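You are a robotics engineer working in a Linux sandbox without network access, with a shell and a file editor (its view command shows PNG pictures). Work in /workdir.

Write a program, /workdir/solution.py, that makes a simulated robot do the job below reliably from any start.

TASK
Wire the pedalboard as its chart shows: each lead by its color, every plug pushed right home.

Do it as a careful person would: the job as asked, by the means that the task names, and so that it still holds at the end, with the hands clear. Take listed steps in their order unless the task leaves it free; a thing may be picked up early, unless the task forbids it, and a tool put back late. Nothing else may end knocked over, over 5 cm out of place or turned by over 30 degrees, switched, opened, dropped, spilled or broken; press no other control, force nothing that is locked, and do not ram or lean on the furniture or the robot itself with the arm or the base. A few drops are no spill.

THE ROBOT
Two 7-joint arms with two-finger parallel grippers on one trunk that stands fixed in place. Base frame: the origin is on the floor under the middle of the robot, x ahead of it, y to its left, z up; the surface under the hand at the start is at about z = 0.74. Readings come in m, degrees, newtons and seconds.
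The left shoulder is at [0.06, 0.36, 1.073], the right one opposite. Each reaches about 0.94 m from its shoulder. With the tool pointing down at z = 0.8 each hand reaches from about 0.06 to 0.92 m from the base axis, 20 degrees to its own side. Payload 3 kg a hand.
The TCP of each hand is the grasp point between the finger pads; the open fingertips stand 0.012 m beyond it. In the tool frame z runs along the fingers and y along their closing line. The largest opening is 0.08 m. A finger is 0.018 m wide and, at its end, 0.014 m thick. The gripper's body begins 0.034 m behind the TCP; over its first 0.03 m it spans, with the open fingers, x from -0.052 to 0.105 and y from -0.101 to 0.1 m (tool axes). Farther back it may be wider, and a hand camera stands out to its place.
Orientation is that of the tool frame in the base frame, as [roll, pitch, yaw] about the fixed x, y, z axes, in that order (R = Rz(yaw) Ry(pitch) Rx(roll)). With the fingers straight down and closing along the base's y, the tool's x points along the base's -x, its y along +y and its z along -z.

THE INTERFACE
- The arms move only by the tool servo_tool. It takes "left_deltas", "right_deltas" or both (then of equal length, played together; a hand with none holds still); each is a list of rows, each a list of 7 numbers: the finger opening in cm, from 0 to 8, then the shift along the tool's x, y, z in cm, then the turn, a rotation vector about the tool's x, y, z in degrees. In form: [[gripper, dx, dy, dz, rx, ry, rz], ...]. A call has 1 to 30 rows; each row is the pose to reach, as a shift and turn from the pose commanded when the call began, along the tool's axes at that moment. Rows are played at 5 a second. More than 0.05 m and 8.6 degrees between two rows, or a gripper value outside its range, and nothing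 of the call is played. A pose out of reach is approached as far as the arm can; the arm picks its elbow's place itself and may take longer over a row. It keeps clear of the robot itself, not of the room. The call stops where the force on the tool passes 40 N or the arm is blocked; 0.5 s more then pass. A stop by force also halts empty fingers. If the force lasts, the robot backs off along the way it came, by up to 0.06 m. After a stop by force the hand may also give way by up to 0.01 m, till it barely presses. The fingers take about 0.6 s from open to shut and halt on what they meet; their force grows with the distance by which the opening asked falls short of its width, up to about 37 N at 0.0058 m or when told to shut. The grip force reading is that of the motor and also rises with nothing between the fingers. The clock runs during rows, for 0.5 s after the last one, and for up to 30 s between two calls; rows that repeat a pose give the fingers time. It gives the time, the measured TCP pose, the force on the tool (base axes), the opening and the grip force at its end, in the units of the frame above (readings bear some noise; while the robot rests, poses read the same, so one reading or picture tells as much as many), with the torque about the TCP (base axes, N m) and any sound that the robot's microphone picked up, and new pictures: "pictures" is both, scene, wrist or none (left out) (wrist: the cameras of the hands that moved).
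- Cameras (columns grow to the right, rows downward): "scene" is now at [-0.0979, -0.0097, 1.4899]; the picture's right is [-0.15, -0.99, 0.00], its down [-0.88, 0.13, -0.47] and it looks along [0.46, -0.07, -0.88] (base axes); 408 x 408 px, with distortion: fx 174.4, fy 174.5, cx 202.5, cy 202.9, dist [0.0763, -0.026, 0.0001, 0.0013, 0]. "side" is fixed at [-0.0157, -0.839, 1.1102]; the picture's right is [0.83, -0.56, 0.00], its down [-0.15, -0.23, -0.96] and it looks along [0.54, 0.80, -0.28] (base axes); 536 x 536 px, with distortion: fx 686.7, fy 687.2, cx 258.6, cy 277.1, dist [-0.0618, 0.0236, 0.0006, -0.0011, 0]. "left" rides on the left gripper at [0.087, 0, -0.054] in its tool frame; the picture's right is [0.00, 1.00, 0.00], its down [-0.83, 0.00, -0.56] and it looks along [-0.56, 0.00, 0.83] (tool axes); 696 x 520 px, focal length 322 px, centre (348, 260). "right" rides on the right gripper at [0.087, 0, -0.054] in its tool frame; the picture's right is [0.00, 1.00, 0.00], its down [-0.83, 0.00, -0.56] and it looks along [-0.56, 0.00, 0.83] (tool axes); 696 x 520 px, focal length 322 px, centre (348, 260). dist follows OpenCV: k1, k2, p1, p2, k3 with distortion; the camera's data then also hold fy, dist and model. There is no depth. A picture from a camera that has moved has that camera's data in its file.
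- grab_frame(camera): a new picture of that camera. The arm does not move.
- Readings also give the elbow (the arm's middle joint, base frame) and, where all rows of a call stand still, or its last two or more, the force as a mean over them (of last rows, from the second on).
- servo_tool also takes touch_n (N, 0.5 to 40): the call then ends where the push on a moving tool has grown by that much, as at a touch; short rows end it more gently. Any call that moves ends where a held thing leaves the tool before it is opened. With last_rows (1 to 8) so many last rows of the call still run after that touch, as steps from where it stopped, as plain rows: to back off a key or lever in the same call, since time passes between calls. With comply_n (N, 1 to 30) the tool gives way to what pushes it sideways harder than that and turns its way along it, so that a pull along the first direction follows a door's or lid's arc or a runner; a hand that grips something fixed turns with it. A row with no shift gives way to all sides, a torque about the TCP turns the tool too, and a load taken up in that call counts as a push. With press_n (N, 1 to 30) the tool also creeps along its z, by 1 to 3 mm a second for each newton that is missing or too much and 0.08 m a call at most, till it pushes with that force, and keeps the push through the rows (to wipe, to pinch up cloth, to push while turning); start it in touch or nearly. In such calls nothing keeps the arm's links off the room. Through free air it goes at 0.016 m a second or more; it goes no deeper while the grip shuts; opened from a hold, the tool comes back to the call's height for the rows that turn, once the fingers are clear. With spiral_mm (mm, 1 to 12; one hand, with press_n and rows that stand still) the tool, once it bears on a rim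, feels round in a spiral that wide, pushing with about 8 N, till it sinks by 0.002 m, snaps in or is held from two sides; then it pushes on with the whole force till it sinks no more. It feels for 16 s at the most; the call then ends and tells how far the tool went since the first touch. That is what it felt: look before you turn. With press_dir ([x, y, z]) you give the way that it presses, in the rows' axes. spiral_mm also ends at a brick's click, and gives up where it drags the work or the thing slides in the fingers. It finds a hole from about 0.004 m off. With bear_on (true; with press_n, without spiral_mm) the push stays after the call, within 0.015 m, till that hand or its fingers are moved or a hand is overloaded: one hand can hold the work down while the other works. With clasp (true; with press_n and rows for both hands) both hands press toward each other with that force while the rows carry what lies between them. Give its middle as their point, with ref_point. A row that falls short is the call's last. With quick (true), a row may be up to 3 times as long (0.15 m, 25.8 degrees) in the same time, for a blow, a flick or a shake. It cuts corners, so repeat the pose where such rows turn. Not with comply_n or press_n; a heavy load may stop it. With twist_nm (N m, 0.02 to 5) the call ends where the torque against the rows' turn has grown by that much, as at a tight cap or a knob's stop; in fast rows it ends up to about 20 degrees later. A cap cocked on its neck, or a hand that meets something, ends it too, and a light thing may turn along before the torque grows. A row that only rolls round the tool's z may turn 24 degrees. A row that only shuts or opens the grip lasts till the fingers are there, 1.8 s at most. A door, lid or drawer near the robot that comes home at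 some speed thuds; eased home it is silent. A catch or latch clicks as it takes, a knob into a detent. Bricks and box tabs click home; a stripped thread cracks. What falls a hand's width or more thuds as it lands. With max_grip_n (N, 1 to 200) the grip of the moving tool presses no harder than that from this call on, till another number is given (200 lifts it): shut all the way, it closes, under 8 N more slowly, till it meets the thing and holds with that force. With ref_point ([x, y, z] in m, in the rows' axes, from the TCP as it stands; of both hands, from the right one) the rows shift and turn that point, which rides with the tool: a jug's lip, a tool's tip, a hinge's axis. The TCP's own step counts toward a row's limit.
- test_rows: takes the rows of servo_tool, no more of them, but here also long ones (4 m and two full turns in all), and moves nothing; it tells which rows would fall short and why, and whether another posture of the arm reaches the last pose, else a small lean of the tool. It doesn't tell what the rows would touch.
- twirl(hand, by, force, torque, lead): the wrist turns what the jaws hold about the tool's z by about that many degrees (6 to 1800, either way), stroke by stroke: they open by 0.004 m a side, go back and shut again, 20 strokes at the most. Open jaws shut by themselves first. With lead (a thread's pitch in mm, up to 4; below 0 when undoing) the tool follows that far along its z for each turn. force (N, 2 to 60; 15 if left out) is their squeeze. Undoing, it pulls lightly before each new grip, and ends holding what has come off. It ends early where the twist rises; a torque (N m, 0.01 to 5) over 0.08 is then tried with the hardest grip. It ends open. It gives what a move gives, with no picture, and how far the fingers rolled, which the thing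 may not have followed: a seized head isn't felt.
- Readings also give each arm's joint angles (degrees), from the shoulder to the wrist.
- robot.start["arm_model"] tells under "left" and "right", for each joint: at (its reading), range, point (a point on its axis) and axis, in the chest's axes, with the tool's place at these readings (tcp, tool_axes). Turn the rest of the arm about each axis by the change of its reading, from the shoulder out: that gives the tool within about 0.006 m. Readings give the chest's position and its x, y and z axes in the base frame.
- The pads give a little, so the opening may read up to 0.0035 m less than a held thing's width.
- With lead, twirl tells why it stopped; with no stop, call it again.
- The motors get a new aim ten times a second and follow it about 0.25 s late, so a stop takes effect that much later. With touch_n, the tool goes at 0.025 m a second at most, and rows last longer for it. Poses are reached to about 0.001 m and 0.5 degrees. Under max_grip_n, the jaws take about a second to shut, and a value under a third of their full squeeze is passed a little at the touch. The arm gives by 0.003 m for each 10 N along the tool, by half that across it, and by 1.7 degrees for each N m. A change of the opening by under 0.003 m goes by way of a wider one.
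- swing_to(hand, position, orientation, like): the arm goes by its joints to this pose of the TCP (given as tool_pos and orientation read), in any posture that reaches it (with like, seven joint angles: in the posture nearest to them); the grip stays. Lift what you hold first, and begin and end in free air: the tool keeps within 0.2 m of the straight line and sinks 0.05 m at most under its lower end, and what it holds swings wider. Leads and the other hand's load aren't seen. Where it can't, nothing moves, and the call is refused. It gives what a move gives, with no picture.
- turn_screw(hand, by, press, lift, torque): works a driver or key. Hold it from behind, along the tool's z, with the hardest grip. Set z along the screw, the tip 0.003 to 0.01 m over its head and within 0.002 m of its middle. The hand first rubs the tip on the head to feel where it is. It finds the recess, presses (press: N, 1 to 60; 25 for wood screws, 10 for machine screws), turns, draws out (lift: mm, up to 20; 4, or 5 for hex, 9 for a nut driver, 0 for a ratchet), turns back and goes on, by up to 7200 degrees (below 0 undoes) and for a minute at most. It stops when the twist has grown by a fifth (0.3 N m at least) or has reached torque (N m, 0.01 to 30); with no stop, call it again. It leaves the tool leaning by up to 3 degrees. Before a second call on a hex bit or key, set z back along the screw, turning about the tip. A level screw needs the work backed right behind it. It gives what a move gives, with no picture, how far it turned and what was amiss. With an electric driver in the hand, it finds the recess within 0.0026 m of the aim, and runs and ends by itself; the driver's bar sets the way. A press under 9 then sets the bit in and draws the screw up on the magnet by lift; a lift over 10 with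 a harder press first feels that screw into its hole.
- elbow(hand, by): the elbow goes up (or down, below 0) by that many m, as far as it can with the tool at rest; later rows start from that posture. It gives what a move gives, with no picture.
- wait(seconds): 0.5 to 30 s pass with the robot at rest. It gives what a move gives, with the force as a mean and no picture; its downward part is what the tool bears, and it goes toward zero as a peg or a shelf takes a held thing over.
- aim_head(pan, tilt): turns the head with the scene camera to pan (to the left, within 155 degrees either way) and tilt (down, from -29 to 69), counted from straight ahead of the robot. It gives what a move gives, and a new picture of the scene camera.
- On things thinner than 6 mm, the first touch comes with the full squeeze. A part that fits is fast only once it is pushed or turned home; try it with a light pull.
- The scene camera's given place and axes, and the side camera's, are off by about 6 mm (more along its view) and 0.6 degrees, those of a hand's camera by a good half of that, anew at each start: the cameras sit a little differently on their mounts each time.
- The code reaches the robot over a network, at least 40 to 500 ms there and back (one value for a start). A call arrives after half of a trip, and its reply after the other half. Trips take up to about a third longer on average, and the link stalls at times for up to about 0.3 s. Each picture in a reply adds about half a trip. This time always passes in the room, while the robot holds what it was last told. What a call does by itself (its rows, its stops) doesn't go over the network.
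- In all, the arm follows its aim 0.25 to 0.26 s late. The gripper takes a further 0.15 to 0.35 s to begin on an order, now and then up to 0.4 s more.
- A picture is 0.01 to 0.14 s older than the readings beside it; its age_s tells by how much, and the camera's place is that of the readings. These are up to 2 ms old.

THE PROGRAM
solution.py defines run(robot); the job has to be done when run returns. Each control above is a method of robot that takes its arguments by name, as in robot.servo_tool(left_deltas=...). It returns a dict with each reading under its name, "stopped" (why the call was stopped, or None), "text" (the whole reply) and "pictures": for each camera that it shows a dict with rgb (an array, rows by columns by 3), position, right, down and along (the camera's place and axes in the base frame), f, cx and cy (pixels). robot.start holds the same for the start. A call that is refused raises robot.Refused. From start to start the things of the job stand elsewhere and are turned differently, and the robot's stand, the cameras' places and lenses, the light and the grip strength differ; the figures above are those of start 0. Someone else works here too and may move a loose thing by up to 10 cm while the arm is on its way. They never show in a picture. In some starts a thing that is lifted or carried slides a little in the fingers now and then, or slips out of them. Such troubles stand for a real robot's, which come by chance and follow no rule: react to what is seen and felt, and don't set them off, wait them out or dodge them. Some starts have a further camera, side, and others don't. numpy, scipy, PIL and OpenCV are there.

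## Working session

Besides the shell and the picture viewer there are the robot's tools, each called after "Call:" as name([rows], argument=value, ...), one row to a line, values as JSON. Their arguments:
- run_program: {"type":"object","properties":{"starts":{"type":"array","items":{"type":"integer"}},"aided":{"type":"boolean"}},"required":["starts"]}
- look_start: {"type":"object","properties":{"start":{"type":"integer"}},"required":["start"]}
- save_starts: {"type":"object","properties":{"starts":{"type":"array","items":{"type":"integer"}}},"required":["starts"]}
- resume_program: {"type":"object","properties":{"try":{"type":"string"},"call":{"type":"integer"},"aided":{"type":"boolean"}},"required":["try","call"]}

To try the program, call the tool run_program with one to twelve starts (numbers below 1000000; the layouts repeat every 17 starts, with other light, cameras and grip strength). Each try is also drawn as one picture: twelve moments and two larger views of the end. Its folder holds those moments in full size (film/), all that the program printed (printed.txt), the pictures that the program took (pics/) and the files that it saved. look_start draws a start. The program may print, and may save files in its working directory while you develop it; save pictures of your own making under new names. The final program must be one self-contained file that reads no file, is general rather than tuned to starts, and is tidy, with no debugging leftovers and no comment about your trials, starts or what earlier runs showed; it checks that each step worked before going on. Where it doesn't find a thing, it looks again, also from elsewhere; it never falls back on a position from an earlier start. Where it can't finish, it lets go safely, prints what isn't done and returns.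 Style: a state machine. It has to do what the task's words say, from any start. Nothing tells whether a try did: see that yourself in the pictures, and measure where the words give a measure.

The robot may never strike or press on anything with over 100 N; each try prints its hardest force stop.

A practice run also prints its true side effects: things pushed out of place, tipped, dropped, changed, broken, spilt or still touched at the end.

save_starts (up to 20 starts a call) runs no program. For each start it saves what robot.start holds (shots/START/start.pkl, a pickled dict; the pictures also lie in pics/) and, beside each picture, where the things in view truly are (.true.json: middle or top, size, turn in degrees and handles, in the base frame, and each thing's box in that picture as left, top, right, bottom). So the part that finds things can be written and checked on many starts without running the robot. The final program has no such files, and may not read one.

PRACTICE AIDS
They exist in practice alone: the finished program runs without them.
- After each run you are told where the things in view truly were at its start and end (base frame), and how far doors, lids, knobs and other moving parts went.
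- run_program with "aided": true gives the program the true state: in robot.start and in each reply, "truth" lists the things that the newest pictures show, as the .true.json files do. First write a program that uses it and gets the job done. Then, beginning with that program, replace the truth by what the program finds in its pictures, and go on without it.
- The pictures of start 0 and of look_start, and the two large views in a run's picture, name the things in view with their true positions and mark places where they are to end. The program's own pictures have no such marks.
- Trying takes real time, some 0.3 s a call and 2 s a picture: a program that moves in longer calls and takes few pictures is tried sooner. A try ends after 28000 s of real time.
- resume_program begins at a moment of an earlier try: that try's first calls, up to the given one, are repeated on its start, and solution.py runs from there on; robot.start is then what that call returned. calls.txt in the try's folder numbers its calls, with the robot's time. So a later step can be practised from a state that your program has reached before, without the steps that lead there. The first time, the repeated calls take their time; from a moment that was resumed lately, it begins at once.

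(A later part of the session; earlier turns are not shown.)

Call:
run_program(starts=[0,4,7,10,11,3])

```text
start 0: the program ran to its end; ended at 394 s after 179 calls; force stops 0; side effects: none; picture: runs/011_start0/film.png
truly, at the start (base frame, m): orange lead middle [0.287, 0.031, 0.744]; orange plug middle [0.281, 0.155, 0.747], turned 3.0 degrees; orange plug middle [0.292, -0.093, 0.747], turned -178.0 degrees; white lead middle [0.316, -0.12, 0.743]; white plug middle [0.32, 0.051, 0.745], turned 178.0 degrees; white plug middle [0.314, -0.291, 0.745], turned 0.0 degrees; blue lead middle [0.352, -0.054, 0.743]; blue plug middle [0.347, 0.136, 0.747], turned 140.0 degrees; blue plug middle [0.357, -0.243, 0.747], turned 135.0 degrees; red lead middle [0.39, -0.17, 0.743]; red plug middle [0.373, 0.035, 0.745], turned -176.0 degrees; red plug middle [0.408, -0.376, 0.745], turned 6.0 degrees; green lead middle [0.482, -0.056, 0.746]; green plug middle [0.477, 0.069, 0.747], turned 1.0 degrees; green plug middle [0.494, -0.18, 0.747], turned -170.0 degrees; purple lead middle [0.468, -0.186, 0.743]
truly, at the end (base frame, m): orange lead middle [0.287, 0.031, 0.744]; orange plug middle [0.281, 0.155, 0.747], turned 3.0 degrees; orange plug middle [0.292, -0.093, 0.747], turned -178.0 degrees; white lead middle [0.315, -0.12, 0.743]; white plug middle [0.319, 0.051, 0.746], turned 174.0 degrees; white plug middle [0.313, -0.291, 0.746], turned 4.0 degrees; blue lead middle [0.352, -0.055, 0.743]; blue plug middle [0.347, 0.134, 0.747], turned 163.0 degrees; blue plug middle [0.357, -0.245, 0.747], turned 12.0 degrees; red lead middle [0.376, -0.198, 0.759]; red plug middle [0.364, -0.009, 0.746], turned -14.0 degrees; red plug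 middle [0.505, -0.318, 0.786], turned -94.0 degrees; green lead middle [0.355, -0.002, 0.748]; green plug middle [0.403, 0.112, 0.747], turned -32.0 degrees; green plug middle [0.319, -0.121, 0.747], turned 166.0 degrees; purple lead middle [0.431, -0.126, 0.774]

start 4: the program ran to its end; ended at 337 s after 146 calls; force stops 1, the hardest at 40 N; side effects: none; picture: runs/011_start4/film.png
truly, at the start (base frame, m): orange lead middle [0.379, -0.006, 0.744]; orange plug middle [0.382, 0.119, 0.747], turned -1.0 degrees; orange plug middle [0.375, -0.13, 0.747], turned 177.0 degrees; white lead middle [0.419, -0.117, 0.743]; white plug middle [0.431, 0.054, 0.745], turned 175.0 degrees; white plug middle [0.408, -0.287, 0.745], turned -3.0 degrees; blue lead middle [0.453, 0.011, 0.743]; blue plug middle [0.443, 0.2, 0.747], turned 131.0 degrees; blue plug middle [0.462, -0.178, 0.747], turned 151.0 degrees; red lead middle [0.541, -0.006, 0.743]; red plug middle [0.569, 0.198, 0.745], turned 171.0 degrees; red plug middle [0.515, -0.211, 0.745], turned -6.0 degrees; green lead middle [0.506, 0.101, 0.744]; green plug middle [0.51, 0.225, 0.747], turned 178.0 degrees; green plug middle [0.504, -0.024, 0.747], turned -1.0 degrees; purple lead middle [0.578, -0.161, 0.743]
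truly, at the end (base frame, m): orange lead middle [0.38, -0.006, 0.744]; orange plug middle [0.383, 0.119, 0.747], turned 0.0 degrees; orange plug middle [0.375, -0.13, 0.747], turned 177.0 degrees; white lead middle [0.418, -0.117, 0.743]; white plug middle [0.43, 0.054, 0.746], turned 165.0 degrees; white plug middle [0.407, -0.288, 0.746], turned 26.0 degrees; blue lead middle [0.441, 0.012, 0.743]; blue plug middle [0.447, 0.202, 0.747], turned 159.0 degrees; blue plug middle [0.439, -0.177, 0.747], turned 28.0 degrees; red lead middle [0.435, -0.069, 0.744]; red plug middle [0.509, 0.115, 0.746], turned -29.0 degrees; red plug middle [0.479, -0.238, 0.745], turned -110.0 degrees; green lead middle [0.51, -0.184, 0.763]; green plug middle [0.612, -0.227, 0.786], turned -82.0 degrees; green plug middle [0.476, -0.198, 0.747], turned -158.0 degrees; purple lead middle [0.423, -0.13, 0.746]

start 7: the program ran to its end; ended at 499 s after 221 calls; force stops 0; side effects: none; picture: runs/011_start7/film.png
truly, at the start (base frame, m): orange lead middle [0.386, 0.138, 0.744]; orange plug middle [0.393, 0.262, 0.747], turned -3.0 degrees; orange plug middle [0.376, 0.013, 0.747], turned 175.0 degrees; white lead middle [0.407, -0.029, 0.743]; white plug middle [0.428, 0.141, 0.745], turned 172.0 degrees; white plug middle [0.388, -0.199, 0.745], turned -6.0 degrees; blue lead middle [0.457, 0.055, 0.743]; blue plug middle [0.457, 0.245, 0.747], turned 148.0 degrees; blue plug middle [0.457, -0.134, 0.747], turned 129.0 degrees; red lead middle [0.528, 0.086, 0.743]; red plug middle [0.557, 0.29, 0.745], turned 171.0 degrees; red plug middle [0.499, -0.118, 0.745], turned -7.0 degrees; green lead middle [0.514, 0.136, 0.744]; green plug middle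 [0.52, 0.261, 0.747], turned 177.0 degrees; green plug middle [0.511, 0.012, 0.747], turned -1.0 degrees; purple lead middle [0.538, -0.065, 0.743]
truly, at the end (base frame, m): orange lead middle [0.385, 0.138, 0.744]; orange plug middle [0.393, 0.262, 0.747], turned -3.0 degrees; orange plug middle [0.375, 0.013, 0.747], turned 175.0 degrees; white lead middle [0.398, -0.022, 0.743]; white plug middle [0.425, 0.145, 0.746], turned -14.0 degrees; white plug middle [0.387, -0.192, 0.746], turned 16.0 degrees; blue lead middle [0.457, 0.055, 0.743]; blue plug middle [0.457, 0.245, 0.747], turned 170.0 degrees; blue plug middle [0.462, -0.134, 0.747], turned 10.0 degrees; red lead middle [0.498, -0.068, 0.766]; red plug middle [0.601, 0.031, 0.786], turned -95.0 degrees; red plug middle [0.58, -0.194, 0.786], turned -94.0 degrees; green lead middle [0.518, -0.139, 0.777]; green plug middle [0.594, -0.118, 0.786], turned 83.0 degrees; green plug middle [0.59, -0.163, 0.786], turned 85.0 degrees; purple lead middle [0.423, -0.106, 0.744]

start 10: the program ran to its end; ended at 420 s after 178 calls; force stops 1, the hardest at 40 N; side effects: none; picture: runs/011_start10/film.png
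truly, at the start (base frame, m): orange lead middle [0.438, 0.213, 0.744]; orange plug middle [0.431, 0.337, 0.747], turned 4.0 degrees; orange plug middle [0.443, 0.089, 0.747], turned -178.0 degrees; white lead middle [0.452, 0.081, 0.743]; white plug middle [0.464, 0.252, 0.745], turned 177.0 degrees; white plug middle [0.441, -0.09, 0.745], turned -3.0 degrees; blue lead middle [0.482, 0.144, 0.743]; blue plug middle [0.469, 0.333, 0.747], turned 23.0 degrees; blue plug middle [0.494, -0.045, 0.747], turned 173.0 degrees; red lead middle [0.53, 0.189, 0.743]; red plug middle [0.515, 0.394, 0.745], turned -175.0 degrees; red plug middle [0.508, -0.014, 0.745], turned -12.0 degrees; green lead middle [0.572, 0.215, 0.744]; green plug middle [0.586, 0.339, 0.747], turned 173.0 degrees; green plug middle [0.561, 0.091, 0.747], turned -4.0 degrees; purple lead middle [0.572, 0.005, 0.743]
truly, at the end (base frame, m): orange lead middle [0.436, 0.213, 0.744]; orange plug middle [0.43, 0.338, 0.747], turned 2.0 degrees; orange plug middle [0.441, 0.089, 0.747], turned -177.0 degrees; white lead middle [0.451, 0.081, 0.743]; white plug middle [0.466, 0.251, 0.746], turned 176.0 degrees; white plug middle [0.441, -0.09, 0.746], turned -1.0 degrees; blue lead middle [0.491, 0.151, 0.743]; blue plug middle [0.463, 0.339, 0.747], turned 128.0 degrees; blue plug middle [0.513, -0.037, 0.747], turned 132.0 degrees; red lead middle [0.542, 0.042, 0.765]; red plug middle [0.624, 0.129, 0.786], turned 80.0 degrees; red plug middle [0.616, -0.096, 0.786], turned -91.0 degrees; green lead middle [0.468, 0.24, 0.751]; green plug middle [0.499, 0.359, 0.747], turned 163.0 degrees; green plug middle [0.47, 0.117, 0.747], turned 6.0 degrees; purple lead middle [0.54, 0.089, 0.765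]

start 11: the program ran to its end; ended at 423 s after 203 calls; force stops 0; side effects: pedalboard was pushed out of place; white lead is still touched; blue lead is still touched; picture: runs/011_start11/film.png
truly, at the start (base frame, m): orange lead middle [0.405, 0.037, 0.744]; orange plug middle [0.411, 0.162, 0.747], turned -2.0 degrees; orange plug middle [0.397, -0.087, 0.747], turned 176.0 degrees; white lead middle [0.411, -0.158, 0.743]; white plug middle [0.423, 0.013, 0.745], turned 175.0 degrees; white plug middle [0.4, -0.329, 0.745], turned -3.0 degrees; blue lead middle [0.573, -0.034, 0.743]; blue plug middle [0.56, 0.155, 0.747], turned 140.0 degrees; blue plug middle [0.587, -0.223, 0.747], turned 146.0 degrees; red lead middle [0.489, -0.026, 0.743]; red plug middle [0.483, 0.18, 0.745], turned -179.0 degrees; red plug middle [0.496, -0.232, 0.745], turned 3.0 degrees; green lead middle [0.522, 0.004, 0.744]; green plug middle [0.522, 0.129, 0.747], turned 180.0 degrees; green plug middle [0.523, -0.121, 0.747], turned 0.0 degrees; purple lead middle [0.523, -0.174, 0.743]
truly, at the end (base frame, m): orange lead middle [0.405, 0.037, 0.744]; orange plug middle [0.412, 0.162, 0.747], turned 0.0 degrees; orange plug middle [0.397, -0.087, 0.747], turned 174.0 degrees; white lead middle [0.524, -0.225, 0.933]; white plug middle [0.509, -0.122, 0.858], turned -165.0 degrees; white plug middle [0.579, -0.257, 0.861], turned 43.0 degrees; blue lead middle [0.53, -0.255, 0.932]; blue plug middle [0.526, -0.145, 0.853], turned -154.0 degrees; blue plug middle [0.605, -0.3, 0.853], turned 1.0 degrees; red lead middle [0.453, -0.023, 0.743]; red plug middle [0.48, 0.178, 0.746], turned 147.0 degrees; red plug middle [0.459, -0.229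, 0.746], turned 11.0 degrees; green lead middle [0.433, -0.01, 0.745]; green plug middle [0.465, 0.11, 0.747], turned -18.0 degrees; green plug middle [0.405, -0.132, 0.747], turned 170.0 degrees; purple lead middle [0.51, -0.288, 0.8]

start 3: the program ran to its end; ended at 532 s after 203 calls; force stops 1, the hardest at 40 N; side effects: none; picture: runs/011_start3/film.png
truly, at the start (base frame, m): orange lead middle [0.359, 0.192, 0.744]; orange plug middle [0.372, 0.316, 0.747], turned -5.0 degrees; orange plug middle [0.347, 0.068, 0.747], turned 176.0 degrees; white lead middle [0.358, -0.016, 0.743]; white plug middle [0.4, 0.149, 0.746], turned 161.0 degrees; white plug middle [0.34, -0.186, 0.745], turned -7.0 degrees; blue lead middle [0.42, 0.191, 0.743]; blue plug middle [0.42, 0.381, 0.747], turned 120.0 degrees; blue plug middle [0.421, 0.002, 0.747], turned 80.0 degrees; red lead middle [0.391, 0.096, 0.744]; red plug middle [0.455, 0.292, 0.746], turned 162.0 degrees; red plug middle [0.329, -0.101, 0.746], turned -21.0 degrees; green lead middle [0.467, 0.257, 0.744]; green plug middle [0.473, 0.381, 0.747], turned 177.0 degrees; green plug middle [0.463, 0.132, 0.747], turned -1.0 degrees; purple lead middle [0.487, 0.051, 0.743]
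truly, at the end (base frame, m): orange lead middle [0.359, 0.192, 0.744]; orange plug middle [0.373, 0.316, 0.747], turned -4.0 degrees; orange plug middle [0.347, 0.068, 0.747], turned 175.0 degrees; white lead middle [0.356, -0.015, 0.743]; white plug middle [0.397, 0.151, 0.746], turned 157.0 degrees; white plug middle [0.337, -0.184, 0.746], turned 2.0 degrees; blue lead middle [0.412, 0.158, 0.743]; blue plug middle [0.42, 0.347, 0.747], turned 18.0 degrees; blue plug middle [0.409, -0.032, 0.747], turned 149.0 degrees; red lead middle [0.437, -0.006, 0.769]; red plug middle [0.424, 0.194, 0.746], turned 174.0 degrees; red plug middle [0.535, -0.159, 0.786], turned 89.0 degrees; green lead middle [0.439, -0.058, 0.77]; green plug middle [0.54, -0.083, 0.786], turned 92.0 degrees; green plug middle [0.455, -0.076, 0.747], turned 85.0 degrees; purple lead middle [0.419, -0.026, 0.76]
```

```bash
cd /workdir && wc -l src/* && cat src/p_job.py
```

```text
  196 src/a_head.py
  122 src/b_board.py
   42 src/c_chart.py
  181 src/d_plugs.py
  196 src/m_arms.py
  113 src/n_grasps.py
  386 src/p_job.py
   53 src/z_tail.py
 1289 total

# ---------------------------------------------------------------- the job

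SIDE = {"left": 1.0, "right": -1.0}
OTHER = {"left": "right", "right": "left"}
TRAVEL_Z = 0.87
CARRY_Z = 0.83
HOVER_Z = 0.82


@dataclass
class Errand:
    """One plug on its way to a jack. `held` is how it sits in the fingers."""
    hand: str
    grasp: Grasp
    jack: int
    direct: bool
    tail: Plug = None
    held: np.ndarray = None

    @property
    def plug(self):
        return self.grasp.plug


class Job:
    """The state machine. Each state is a method that returns the next one, or None at the end."""

    def __init__(self, robot):
        self.arms = Arms(robot)
        self.board = None
        self.boards = {}
        self.pictures = []
        self.wiring = {}
        self.plugged = {}
        self.errand = None
        self.tries = collections.Counter()

    def run(self):
        state = self.find_board
        while state:
            self.tries[state.__name__] += 1
            dev("== %s t=%.0f" % (state.__name__, self.arms.reading["time"]))  #DEV
            state = state()

    # ------------------------------------------------------------ places

    def over_board(self, x, y, z, yaw=0.0, tilt=0.0):
        return Pose(self.board.to_base([x, y, z]), self.board.yaw + yaw, tilt)

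    def parking(self, hand):
        return Pose(np.array([0.40, 0.70 * SIDE[hand], 1.04]), 0.0)

    def lookout(self, hand):
        return self.over_board(-0.085, 0.18 * SIDE[hand], 0.2, 0.0, -22.0)

    def travel(self, hand, goal):
        """Rises straight up, if need be, and goes through free air to the goal."""
        aim = self.arms.aim[hand]
        if np.abs(aim.values - goal.values).max() < 0.004:
            return True
        if aim.position[2] < TRAVEL_Z - 0.005:
            self.arms.move(hand, aim.at_height(TRAVEL_Z))
        return self.arms.swing(hand, goal)

    def shades(self, hand):
        return Shades(self.arms.view(hand), self.boards[hand], self.plugged)

    # ------------------------------------------------------------ the board and its chart

    def find_board(self):
        arms = self.arms
        arms.opening = {hand: 0.08 for hand in HANDS}
        arms.move_both({hand: [Pose(np.array([0.45, 0.02 + 0.19 * SIDE[hand], 1.04]), 0.0, 8.0)]
                        for hand in HANDS}, look=True)
        views = [arms.view(hand) for hand in HANDS]
        for view in views:
            set_white(view)
        rough = locate_pedals(views)
        self.board, score = max((match_row(view, rough) for view in views), key=lambda match: match[1])
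        return self.calibrate

    def calibrate(self):
        arms = self.arms
        for hand in HANDS:
            side, views = SIDE[hand], []
            self.travel(OTHER[hand], self.parking(OTHER[hand]))
            for x, y, z, yaw, tilt in ((-0.07, 0.12, 0.14, 0, 24), (-0.06, 0.10, 0.06, -40, 6), (-0.06, 0.06, 0.06, 40, 6),
                                       (-0.04, 0.10, 0.06, 0, -14), (-0.06, 0.10, 0.045, 0, 4)):
                arms.move(hand, self.over_board(x, y * side, z, yaw * side, tilt), look=True)
                views.append(arms.view(hand))
            for reach in (0.012, 0.003):
                sightings = [(view, spot_jacks(view, self.board, reach, self.plugged)) for view in views]
                self.board, miss = adjust(sightings, self.board, arms.cameras[hand])
            self.boards[hand] = self.board
            dev(hand, miss, self.board.origin * 1000, self.board.yaw, arms.cameras[hand].error[:3] * 1000)  #DEV
        return self.study_chart

    def study_chart(self):
        self.travel("right", self.over_board(-0.02, 0.0, 0.33, 0.0, 28.0))
        self.wiring = read_chart(self.arms.view("right"))
        return self.survey

    # ------------------------------------------------------------ choosing a plug

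    def open_jacks(self, colour):
        return [index for index in self.wiring[colour] if index not in self.plugged]

    def survey(self):
        arms = self.arms
        if not any(self.open_jacks(colour) for colour in self.wiring) or self.tries["survey"] > LIMIT:
            return self.finish
        for hand in sorted(HANDS, key=lambda hand: arms.aim[hand].position[1] * SIDE[hand]):
            self.travel(hand, self.lookout(hand))
        arms.opening = {hand: 0.08 for hand in HANDS}
        arms.move_both({hand: [arms.aim[hand]] for hand in HANDS}, look=True)
        self.pictures = [self.shades(hand) for hand in HANDS]
        choices = []
        for colour in self.wiring:
            jacks = self.open_jacks(colour)
            if not jacks:
                continue
            plugs = merge_plugs([plug for shades in self.pictures for plug in shades.plugs(colour)])
            plugs = sorted(plugs[:len(jacks)], key=lambda plug: -self.board.to_board(plug.centre)[1])
            distance = min([-self.board.to_board(plug.centre)[0] for plug in plugs], default=0.0)
            for plug, jack in zip(plugs, jacks):
                options = grasps(plug, self.picture_of(plug.centre))
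                tail = next((other for other in plugs if other is not plug), None)
                if options:
                    rank = options[0].cost + 150 * min(distance, 0.12) + 20 * distance - 25 * (len(jacks) == 1)
                    choices.append((rank, options, jack, tail))
                dev("  ", colour, jack, plug_text(self, plug), "none" if not options else grasp_text(options[0]))  #DEV
        for _, options, jack, tail in sorted(choices, key=lambda choice: choice[0]):
            self.errand = self.assign(options[0], jack, tail)
            if self.errand:
                return self.approach
        return self.finish

    def picture_of(self, point):
        return min(self.pictures, key=lambda shades: np.linalg.norm(shades.view.eye - point))

    def heading(self, plug, jack):
        """The plug's yaw, counted so that turning it back to the board's leaves no loop in its cable."""
        first = [index for index in self.wiring[plug.colour] if index in self.plugged]
        if not first:
            return self.board.yaw + wrap(plug.yaw - self.board.yaw)
        chord = self.board.to_board(plug.root) - [-plug.shape.body - plug.shape.cone, JACK_Y[first[0]], 0.0]
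        bearing = wrap(np.degrees(np.arctan2(chord[1], chord[0])) - 180.0)
        bend = bearing + wrap(plug.yaw - self.board.yaw - 180.0 - bearing)
        return self.board.yaw + bend + (180.0 if JACK_Y[jack] > JACK_Y[first[0]] else -180.0)

    def unwound(self, grasp, yaw):
        """The same grasp with the plug's yaw counted near the given one."""
        turns = 360.0 * round((yaw - grasp.plug.yaw) / 360.0)
        return replace(grasp, plug=replace(grasp.plug, yaw=grasp.plug.yaw + turns), pose=replace(grasp.pose, yaw=grasp.pose.yaw + turns))

    def assign(self, grasp, jack, tail):
        """The errand for the hand that does it with the least strain; it may stop short of the jack."""
        grasp = self.unwound(grasp, self.heading(grasp.plug, jack))
        chains = self.arms.chains
        pick = {hand: chains[hand].strain([self.top_view(grasp), grasp.pose]) for hand in HANDS}
        whole = {hand: max(pick[hand], chains[hand].strain([self.at_jack(jack)])) for hand in HANDS}
        dev("   strain", grasp.plug.colour, jack, "%.0f" % grasp.pose.yaw, np.round([*pick.values(), *whole.values()], 2))  #DEV
        for strains in (whole, pick):
            hand = min(HANDS, key=lambda hand: strains[hand] - 0.5 * SIDE[hand] * grasp.pose.position[1])
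            if strains[hand] < 1.0:
                return Errand(hand, grasp, jack, strains is whole, tail)
        return None

    def at_jack(self, jack):
        return self.over_board(-0.012, JACK_Y[jack], 0.007, 0.0, 4.0)

    # ------------------------------------------------------------ picking it up

    def top_view(self, grasp):
        """The pose that has the camera right above the plug."""
        pose = Pose(grasp.plug.centre, grasp.pose.yaw, -15.0)
        camera = pose.axes @ self.arms.cameras["left"].given_place
        return pose.shifted(-camera).at_height(TRAVEL_Z)

    def approach(self):
        arms, errand = self.arms, self.errand
        hand, plug = errand.hand, errand.plug
        dev("  ", hand, plug.colour, errand.jack, plug_text(self, plug), grasp_text(errand.grasp))  #DEV
        self.board = self.boards[hand]
        self.travel(OTHER[hand], self.parking(OTHER[hand]))
        self.travel(hand, self.top_view(errand.grasp))
        arms.move(hand, look=True)
        top = self.shades(hand)
        near = [found for found in top.plugs(plug.colour)
                if np.linalg.norm(found.centre - plug.centre) < 0.05 and abs(wrap(found.yaw - plug.yaw)) < 40]
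        if not near:
            return self.survey
        seen = max(near, key=lambda found: found.score)
        plug = replace(seen, yaw=plug.yaw + wrap(seen.yaw - plug.yaw))
        hover = errand.grasp.pose.shifted(plug.centre - errand.plug.centre).at_height(HOVER_Z)
        self.travel(hand, hover.at_height(TRAVEL_Z))
        arms.move(hand, hover, look=True)
        close = self.shades(hand)
        rough = [replace(plug, centre=plug.centre + UP * z) for z in np.arange(0.0, 0.04, 0.003)]
        fits = [close.plug_scores(plug.colour, trial.centre[None], plug.axis[None])[0] for trial in rough]
        plug = triangulate(rough[int(np.argmax(fits))], [top, close], np.array([0.003, 0.003, 0.003, 6.0, 8.0]))
        options = grasps(plug, top)
        options = [option for option in options if abs(option.pose.yaw - hover.yaw) < 35]
        if plug.score < 0.5 or not options:
            return self.survey
        errand.grasp = options[0]
        dev("   fit", plug_text(self, plug), grasp_text(errand.grasp))  #DEV
        return self.take

    def settle(self, hand, goal, tolerance, **options):
        """Moves to the goal and corrects by the readings till the tool is there."""
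        arms = self.arms
        arrived = arms.move(hand, goal, rest=1, **options)
        for _ in range(3):
            miss = goal.values - arms.pose(hand).values
            if not arrived or (np.linalg.norm(miss[:3]) < tolerance and np.abs(miss[3:]).max() < 0.5):
                break
            arrived = arms.move(hand, Pose.of(arms.aim[hand].values + miss), rest=1)
        return arrived

    def take(self):
        arms, errand = self.arms, self.errand
        hand, grasp, plug = errand.hand, errand.grasp, errand.plug
        arms.opening[hand] = grasp.opening
        arms.move(hand, grasp.pose.at_height(HOVER_Z))
        self.settle(hand, grasp.pose.shifted(0.022 * UP), 0.0007, step=0.015)
        down = arms.move(hand, arms.aim[hand].shifted(-0.022 * UP), step=0.004, rest=1, touch_n=4.0)
        dev("   down", down, arms.reading["stopped"], (arms.frame(hand)[0] - grasp.pose.position) * 1000, arms.force(hand))  #DEV
        arms.move(hand, opening=0.0, rest=4)
        position, axes = arms.frame(hand)
        local = (plug.centre - position) @ axes
        errand.held = np.array([-local[0], local[2], plug.pitch - arms.pose(hand).tilt])
        dev("   shut %.1f" % (1000 * arms.width(hand)), errand.held * [1000, 1000, 1], arms.force(hand))  #DEV
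        lifted = arms.move(hand, arms.aim[hand].at_height(0.80), step=0.005, touch_n=6.0, look=True)
        dev("   lifted", lifted, "%.1f" % (1000 * arms.width(hand)), arms.force(hand))  #DEV
        arms.view(hand)
        if arms.width(hand) < 0.001:
            return self.survey
        if (abs(arms.width(hand) - (2 * plug.shape.radius - 0.0015)) > 0.0015 or not errand.direct or abs(grasp.skew) > 35
                or errand.held[1] > 0.0105):
            return self.lay_down
        return self.carry

    def resting_place(self):
        """A clear spot of the table, well off the board, from which the held plug can go to its jack."""
        errand, board = self.errand, self.board
        plug, chains = errand.plug, self.arms.chains
        first = [index for index in self.wiring[plug.colour] if index in self.plugged]
        here = self.arms.aim[errand.hand]
        maps = [(shades.view, shades.clutter(but=plug.colour) + ramp(shades.chroma, 0.25, 0.35) * (1 - shades.share(plug.colour)))
                for shades in self.pictures]
        side = np.sign(wrap(plug.yaw - board.yaw)) if not first else np.sign(plug.yaw - board.yaw)
        options = []
        for x, y, yaw in grid(np.arange(-0.23, -0.099, 0.01), np.arange(-0.28, 0.281, 0.02), side * np.array([10.0, 35.0, 60.0])).reshape(-1, 3):
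            pose = self.over_board(x, y, 0.014 - JACK_HEIGHT, yaw, 4.0)
            if first and np.hypot(x + 0.04 - 0.03 * np.cos(np.radians(yaw)), y - JACK_Y[first[0]]) > 0.62 * CABLE_LENGTH[plug.colour]:
                continue
            view, clutter = min(maps, key=lambda entry: np.linalg.norm(entry[0].eye - pose.position))
            taken = in_the_way(lambda points: lookup(clutter, view.project(points * [1, 1, 0] + UP * TABLE_Z)), pose.position, pose.yaw, 0.03)
            away = np.linalg.norm(pose.position[:2] - here.position[:2])
            options.append((20 * taken.sum() + 6 * away + 8 * max(0.0, x + 0.14), pose))
        for _, pose in sorted(options, key=lambda option: option[0])[:60]:
            if (clearance(board, self.plugged, pose.position + hand_points(0.04) @ pose.axes.T) > 0.02
                    and chains[errand.hand].strain([pose]) < 1.0
                    and min(chains[hand].strain([pose, self.at_jack(errand.jack)]) for hand in HANDS) < 0.8):
                return pose
        return errand.grasp.pose

    def lay_down(self):
        arms, errand = self.arms, self.errand
        hand = errand.hand
        place = self.resting_place()
        dev("   place", self.board.to_board(place.position) * 1000, place.yaw - self.board.yaw)  #DEV
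        arms.move(hand, arms.aim[hand].at_height(CARRY_Z), *self.draw_tail(), place.at_height(CARRY_Z), step=0.02, swing=6.0, look=True)
        arms.view(hand)
        arms.move(hand, place.at_height(0.775), step=0.015)
        arms.move(hand, place.at_height(0.7555), step=0.004, touch_n=3.0)
        arms.move(hand, opening=min(arms.width(hand) + 0.015, 0.08), rest=3)
        arms.move(hand, arms.aim[hand].at_height(TRAVEL_Z), step=0.02, look=True)
        arms.view(hand)
        return self.survey

    def draw_tail(self):
        """A detour that drags the lead's other plug off the board, if it lies too near to be taken."""
        errand, board = self.errand, self.board
        tail, errand.tail = errand.tail, None
        if tail is None:
            return []
        spot = board.to_board(tail.centre)
        lack = spot[0] + 0.025 + 0.095 * abs(np.sin(np.radians(tail.yaw - board.yaw)))
        if lack < 0:
            return []
        side = np.sign(board.to_board(errand.plug.centre)[1] - spot[1])
        span = CABLE_LENGTH[tail.colour] + 2 * tail.shape.cone + tail.shape.body
        height = 0.55 * span
        x, y, _ = spot + (0.72 * span + 0.03 + lack) * direction(side * 145.0)
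        dev("   draw", x, y, height)  #DEV
        return [self.over_board(max(x, -0.3), y, height - JACK_HEIGHT, side * 45.0, 0.0)]

    # ------------------------------------------------------------ plugging it in

    def held_plug(self, pose):
        """Where the plug in the fingers is when the tool has this pose."""
        ahead, depth, pitch = self.errand.held
        return replace(self.errand.plug, centre=pose.position + pose.axes @ [-ahead, 0.0, depth], yaw=pose.yaw, pitch=pose.tilt + pitch)

    def before_jack(self, gap):
        """The tool's pose that has the pin in line with its jack, its tip this far before the pedal."""
        pose = self.over_board(-gap, JACK_Y[self.errand.jack], 0.0, 0.0, float(np.clip(-self.errand.held[2], -6.0, 30.0)))
        return pose.shifted(pose.position - self.held_plug(pose).tip)

    def carry(self):
        arms, errand = self.arms, self.errand
        hand, plug = errand.hand, errand.plug
        start = arms.aim[hand].at_height(CARRY_Z)
        goal = self.before_jack(0.03).at_height(CARRY_Z)
        first = [index for index in self.wiring[plug.colour] if index in self.plugged]
        if first:
            way = self.u_turn(start, goal, first[0])
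        else:
            way = [start, *(self.draw_tail() or [replace(self.before_jack(0.10).at_height(CARRY_Z), yaw=(start.yaw + 2 * goal.yaw) / 3)]), goal]
        arms.move(hand, *way, step=0.02, swing=6.0, look=True)
        arms.view(hand)
        dev("   carried %.1f" % (1000 * arms.width(hand)), arms.reading["stopped"], arms.force(hand))  #DEV
        if arms.width(hand) < 0.004:
            return self.survey
        return self.insert

    def u_turn(self, start, goal, first):
        """A way along which the cable from the jack `first` bends as an ever tighter arc."""
        length = CABLE_LENGTH[self.errand.plug.colour]
        end = -180.0 if JACK_Y[self.errand.jack] > JACK_Y[first] else 180.0
        shares = np.linspace(0.0, 1.0, 9)
        bends = np.radians(end + (1 - shares) * (start.yaw - goal.yaw))
        arc = -length * np.column_stack([np.sinc(bends / np.pi), bends / 2 * np.sinc(bends / 2 / np.pi) ** 2, 0 * bends])
        bulges = (arc - arc[0] - np.outer(shares, arc[-1] - arc[0])) @ self.board.axes.T
        return [Pose.of(start.values + share * (goal.values - start.values)).shifted(0.7 * bulge) for share, bulge in zip(shares, bulges)]

    def insert(self):
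        arms, errand = self.arms, self.errand
        hand, shape = errand.hand, errand.plug.shape
        arms.move(hand, self.before_jack(0.03), step=0.012, look=True)
        view = arms.view(hand)
        found = spot_jacks(view, self.board, 0.003, self.plugged)
        if len(found) >= 2:
            board, miss = adjust([(view, found)], self.board)
            dev("   jacks", [i for i, _ in found], "%.2f" % miss, (board.jack(errand.jack) - self.board.jack(errand.jack)) * 1000)  #DEV
        self.settle(hand, self.before_jack(0.005), 0.0003, step=0.01)
        normal = self.board.axes[:, 0]

        def push(depth, force):
            tip = self.board.to_board(self.held_plug(arms.pose(hand)).tip)
            arms.move(hand, arms.aim[hand].shifted((depth - tip[0]) * normal), step=0.002, rest=2, touch_n=force)
            tip = self.board.to_board(self.held_plug(arms.pose(hand)).tip) - [0.0, JACK_Y[errand.jack], 0.0]
            dev("   push", force, tip * 1000, arms.force(hand) @ self.board.axes, arms.heard, bool(arms.reading["stopped"]))  #DEV
            return tip, arms.force(hand) @ self.board.axes

        for attempt in range(5):
            tip, force = push(0.006, 8.0)
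            if tip[0] > 0.0035:
                tip, force = push(shape.pin + 0.008, 24.0)
            if "snap" in arms.heard:
                break
            arms.move(hand, look=True); arms.view(hand)  #DEV
            shift = self.board.axes @ (np.clip(0.00025 * force, -0.001, 0.001) * [0, 1, 1])
            arms.move(hand, arms.aim[hand].shifted(shift - (0.002 if tip[0] < 0.003 else 0.0) * normal), rest=1)
        else:
            arms.move(hand, self.before_jack(0.03), step=0.005)
            return self.lay_down
        self.plugged[errand.jack] = errand.plug.colour
        arms.move(hand, look=True); arms.view(hand)  #DEV
        arms.move(hand, opening=2 * shape.radius + 0.004, rest=3)
        arms.move(hand, arms.aim[hand].shifted(0.025 * UP), step=0.006, look=True)
        arms.view(hand)
        return self.survey

    def finish(self):
        for hand in sorted(HANDS, key=lambda hand: self.arms.aim[hand].position[1] * SIDE[hand]):
            self.travel(hand, self.lookout(hand))
        self.arms.move_both({hand: [self.arms.aim[hand]] for hand in HANDS}, look=True); [self.arms.view(h) for h in HANDS]  #DEV
        return None


def run(robot):
    Job(robot).run()
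```

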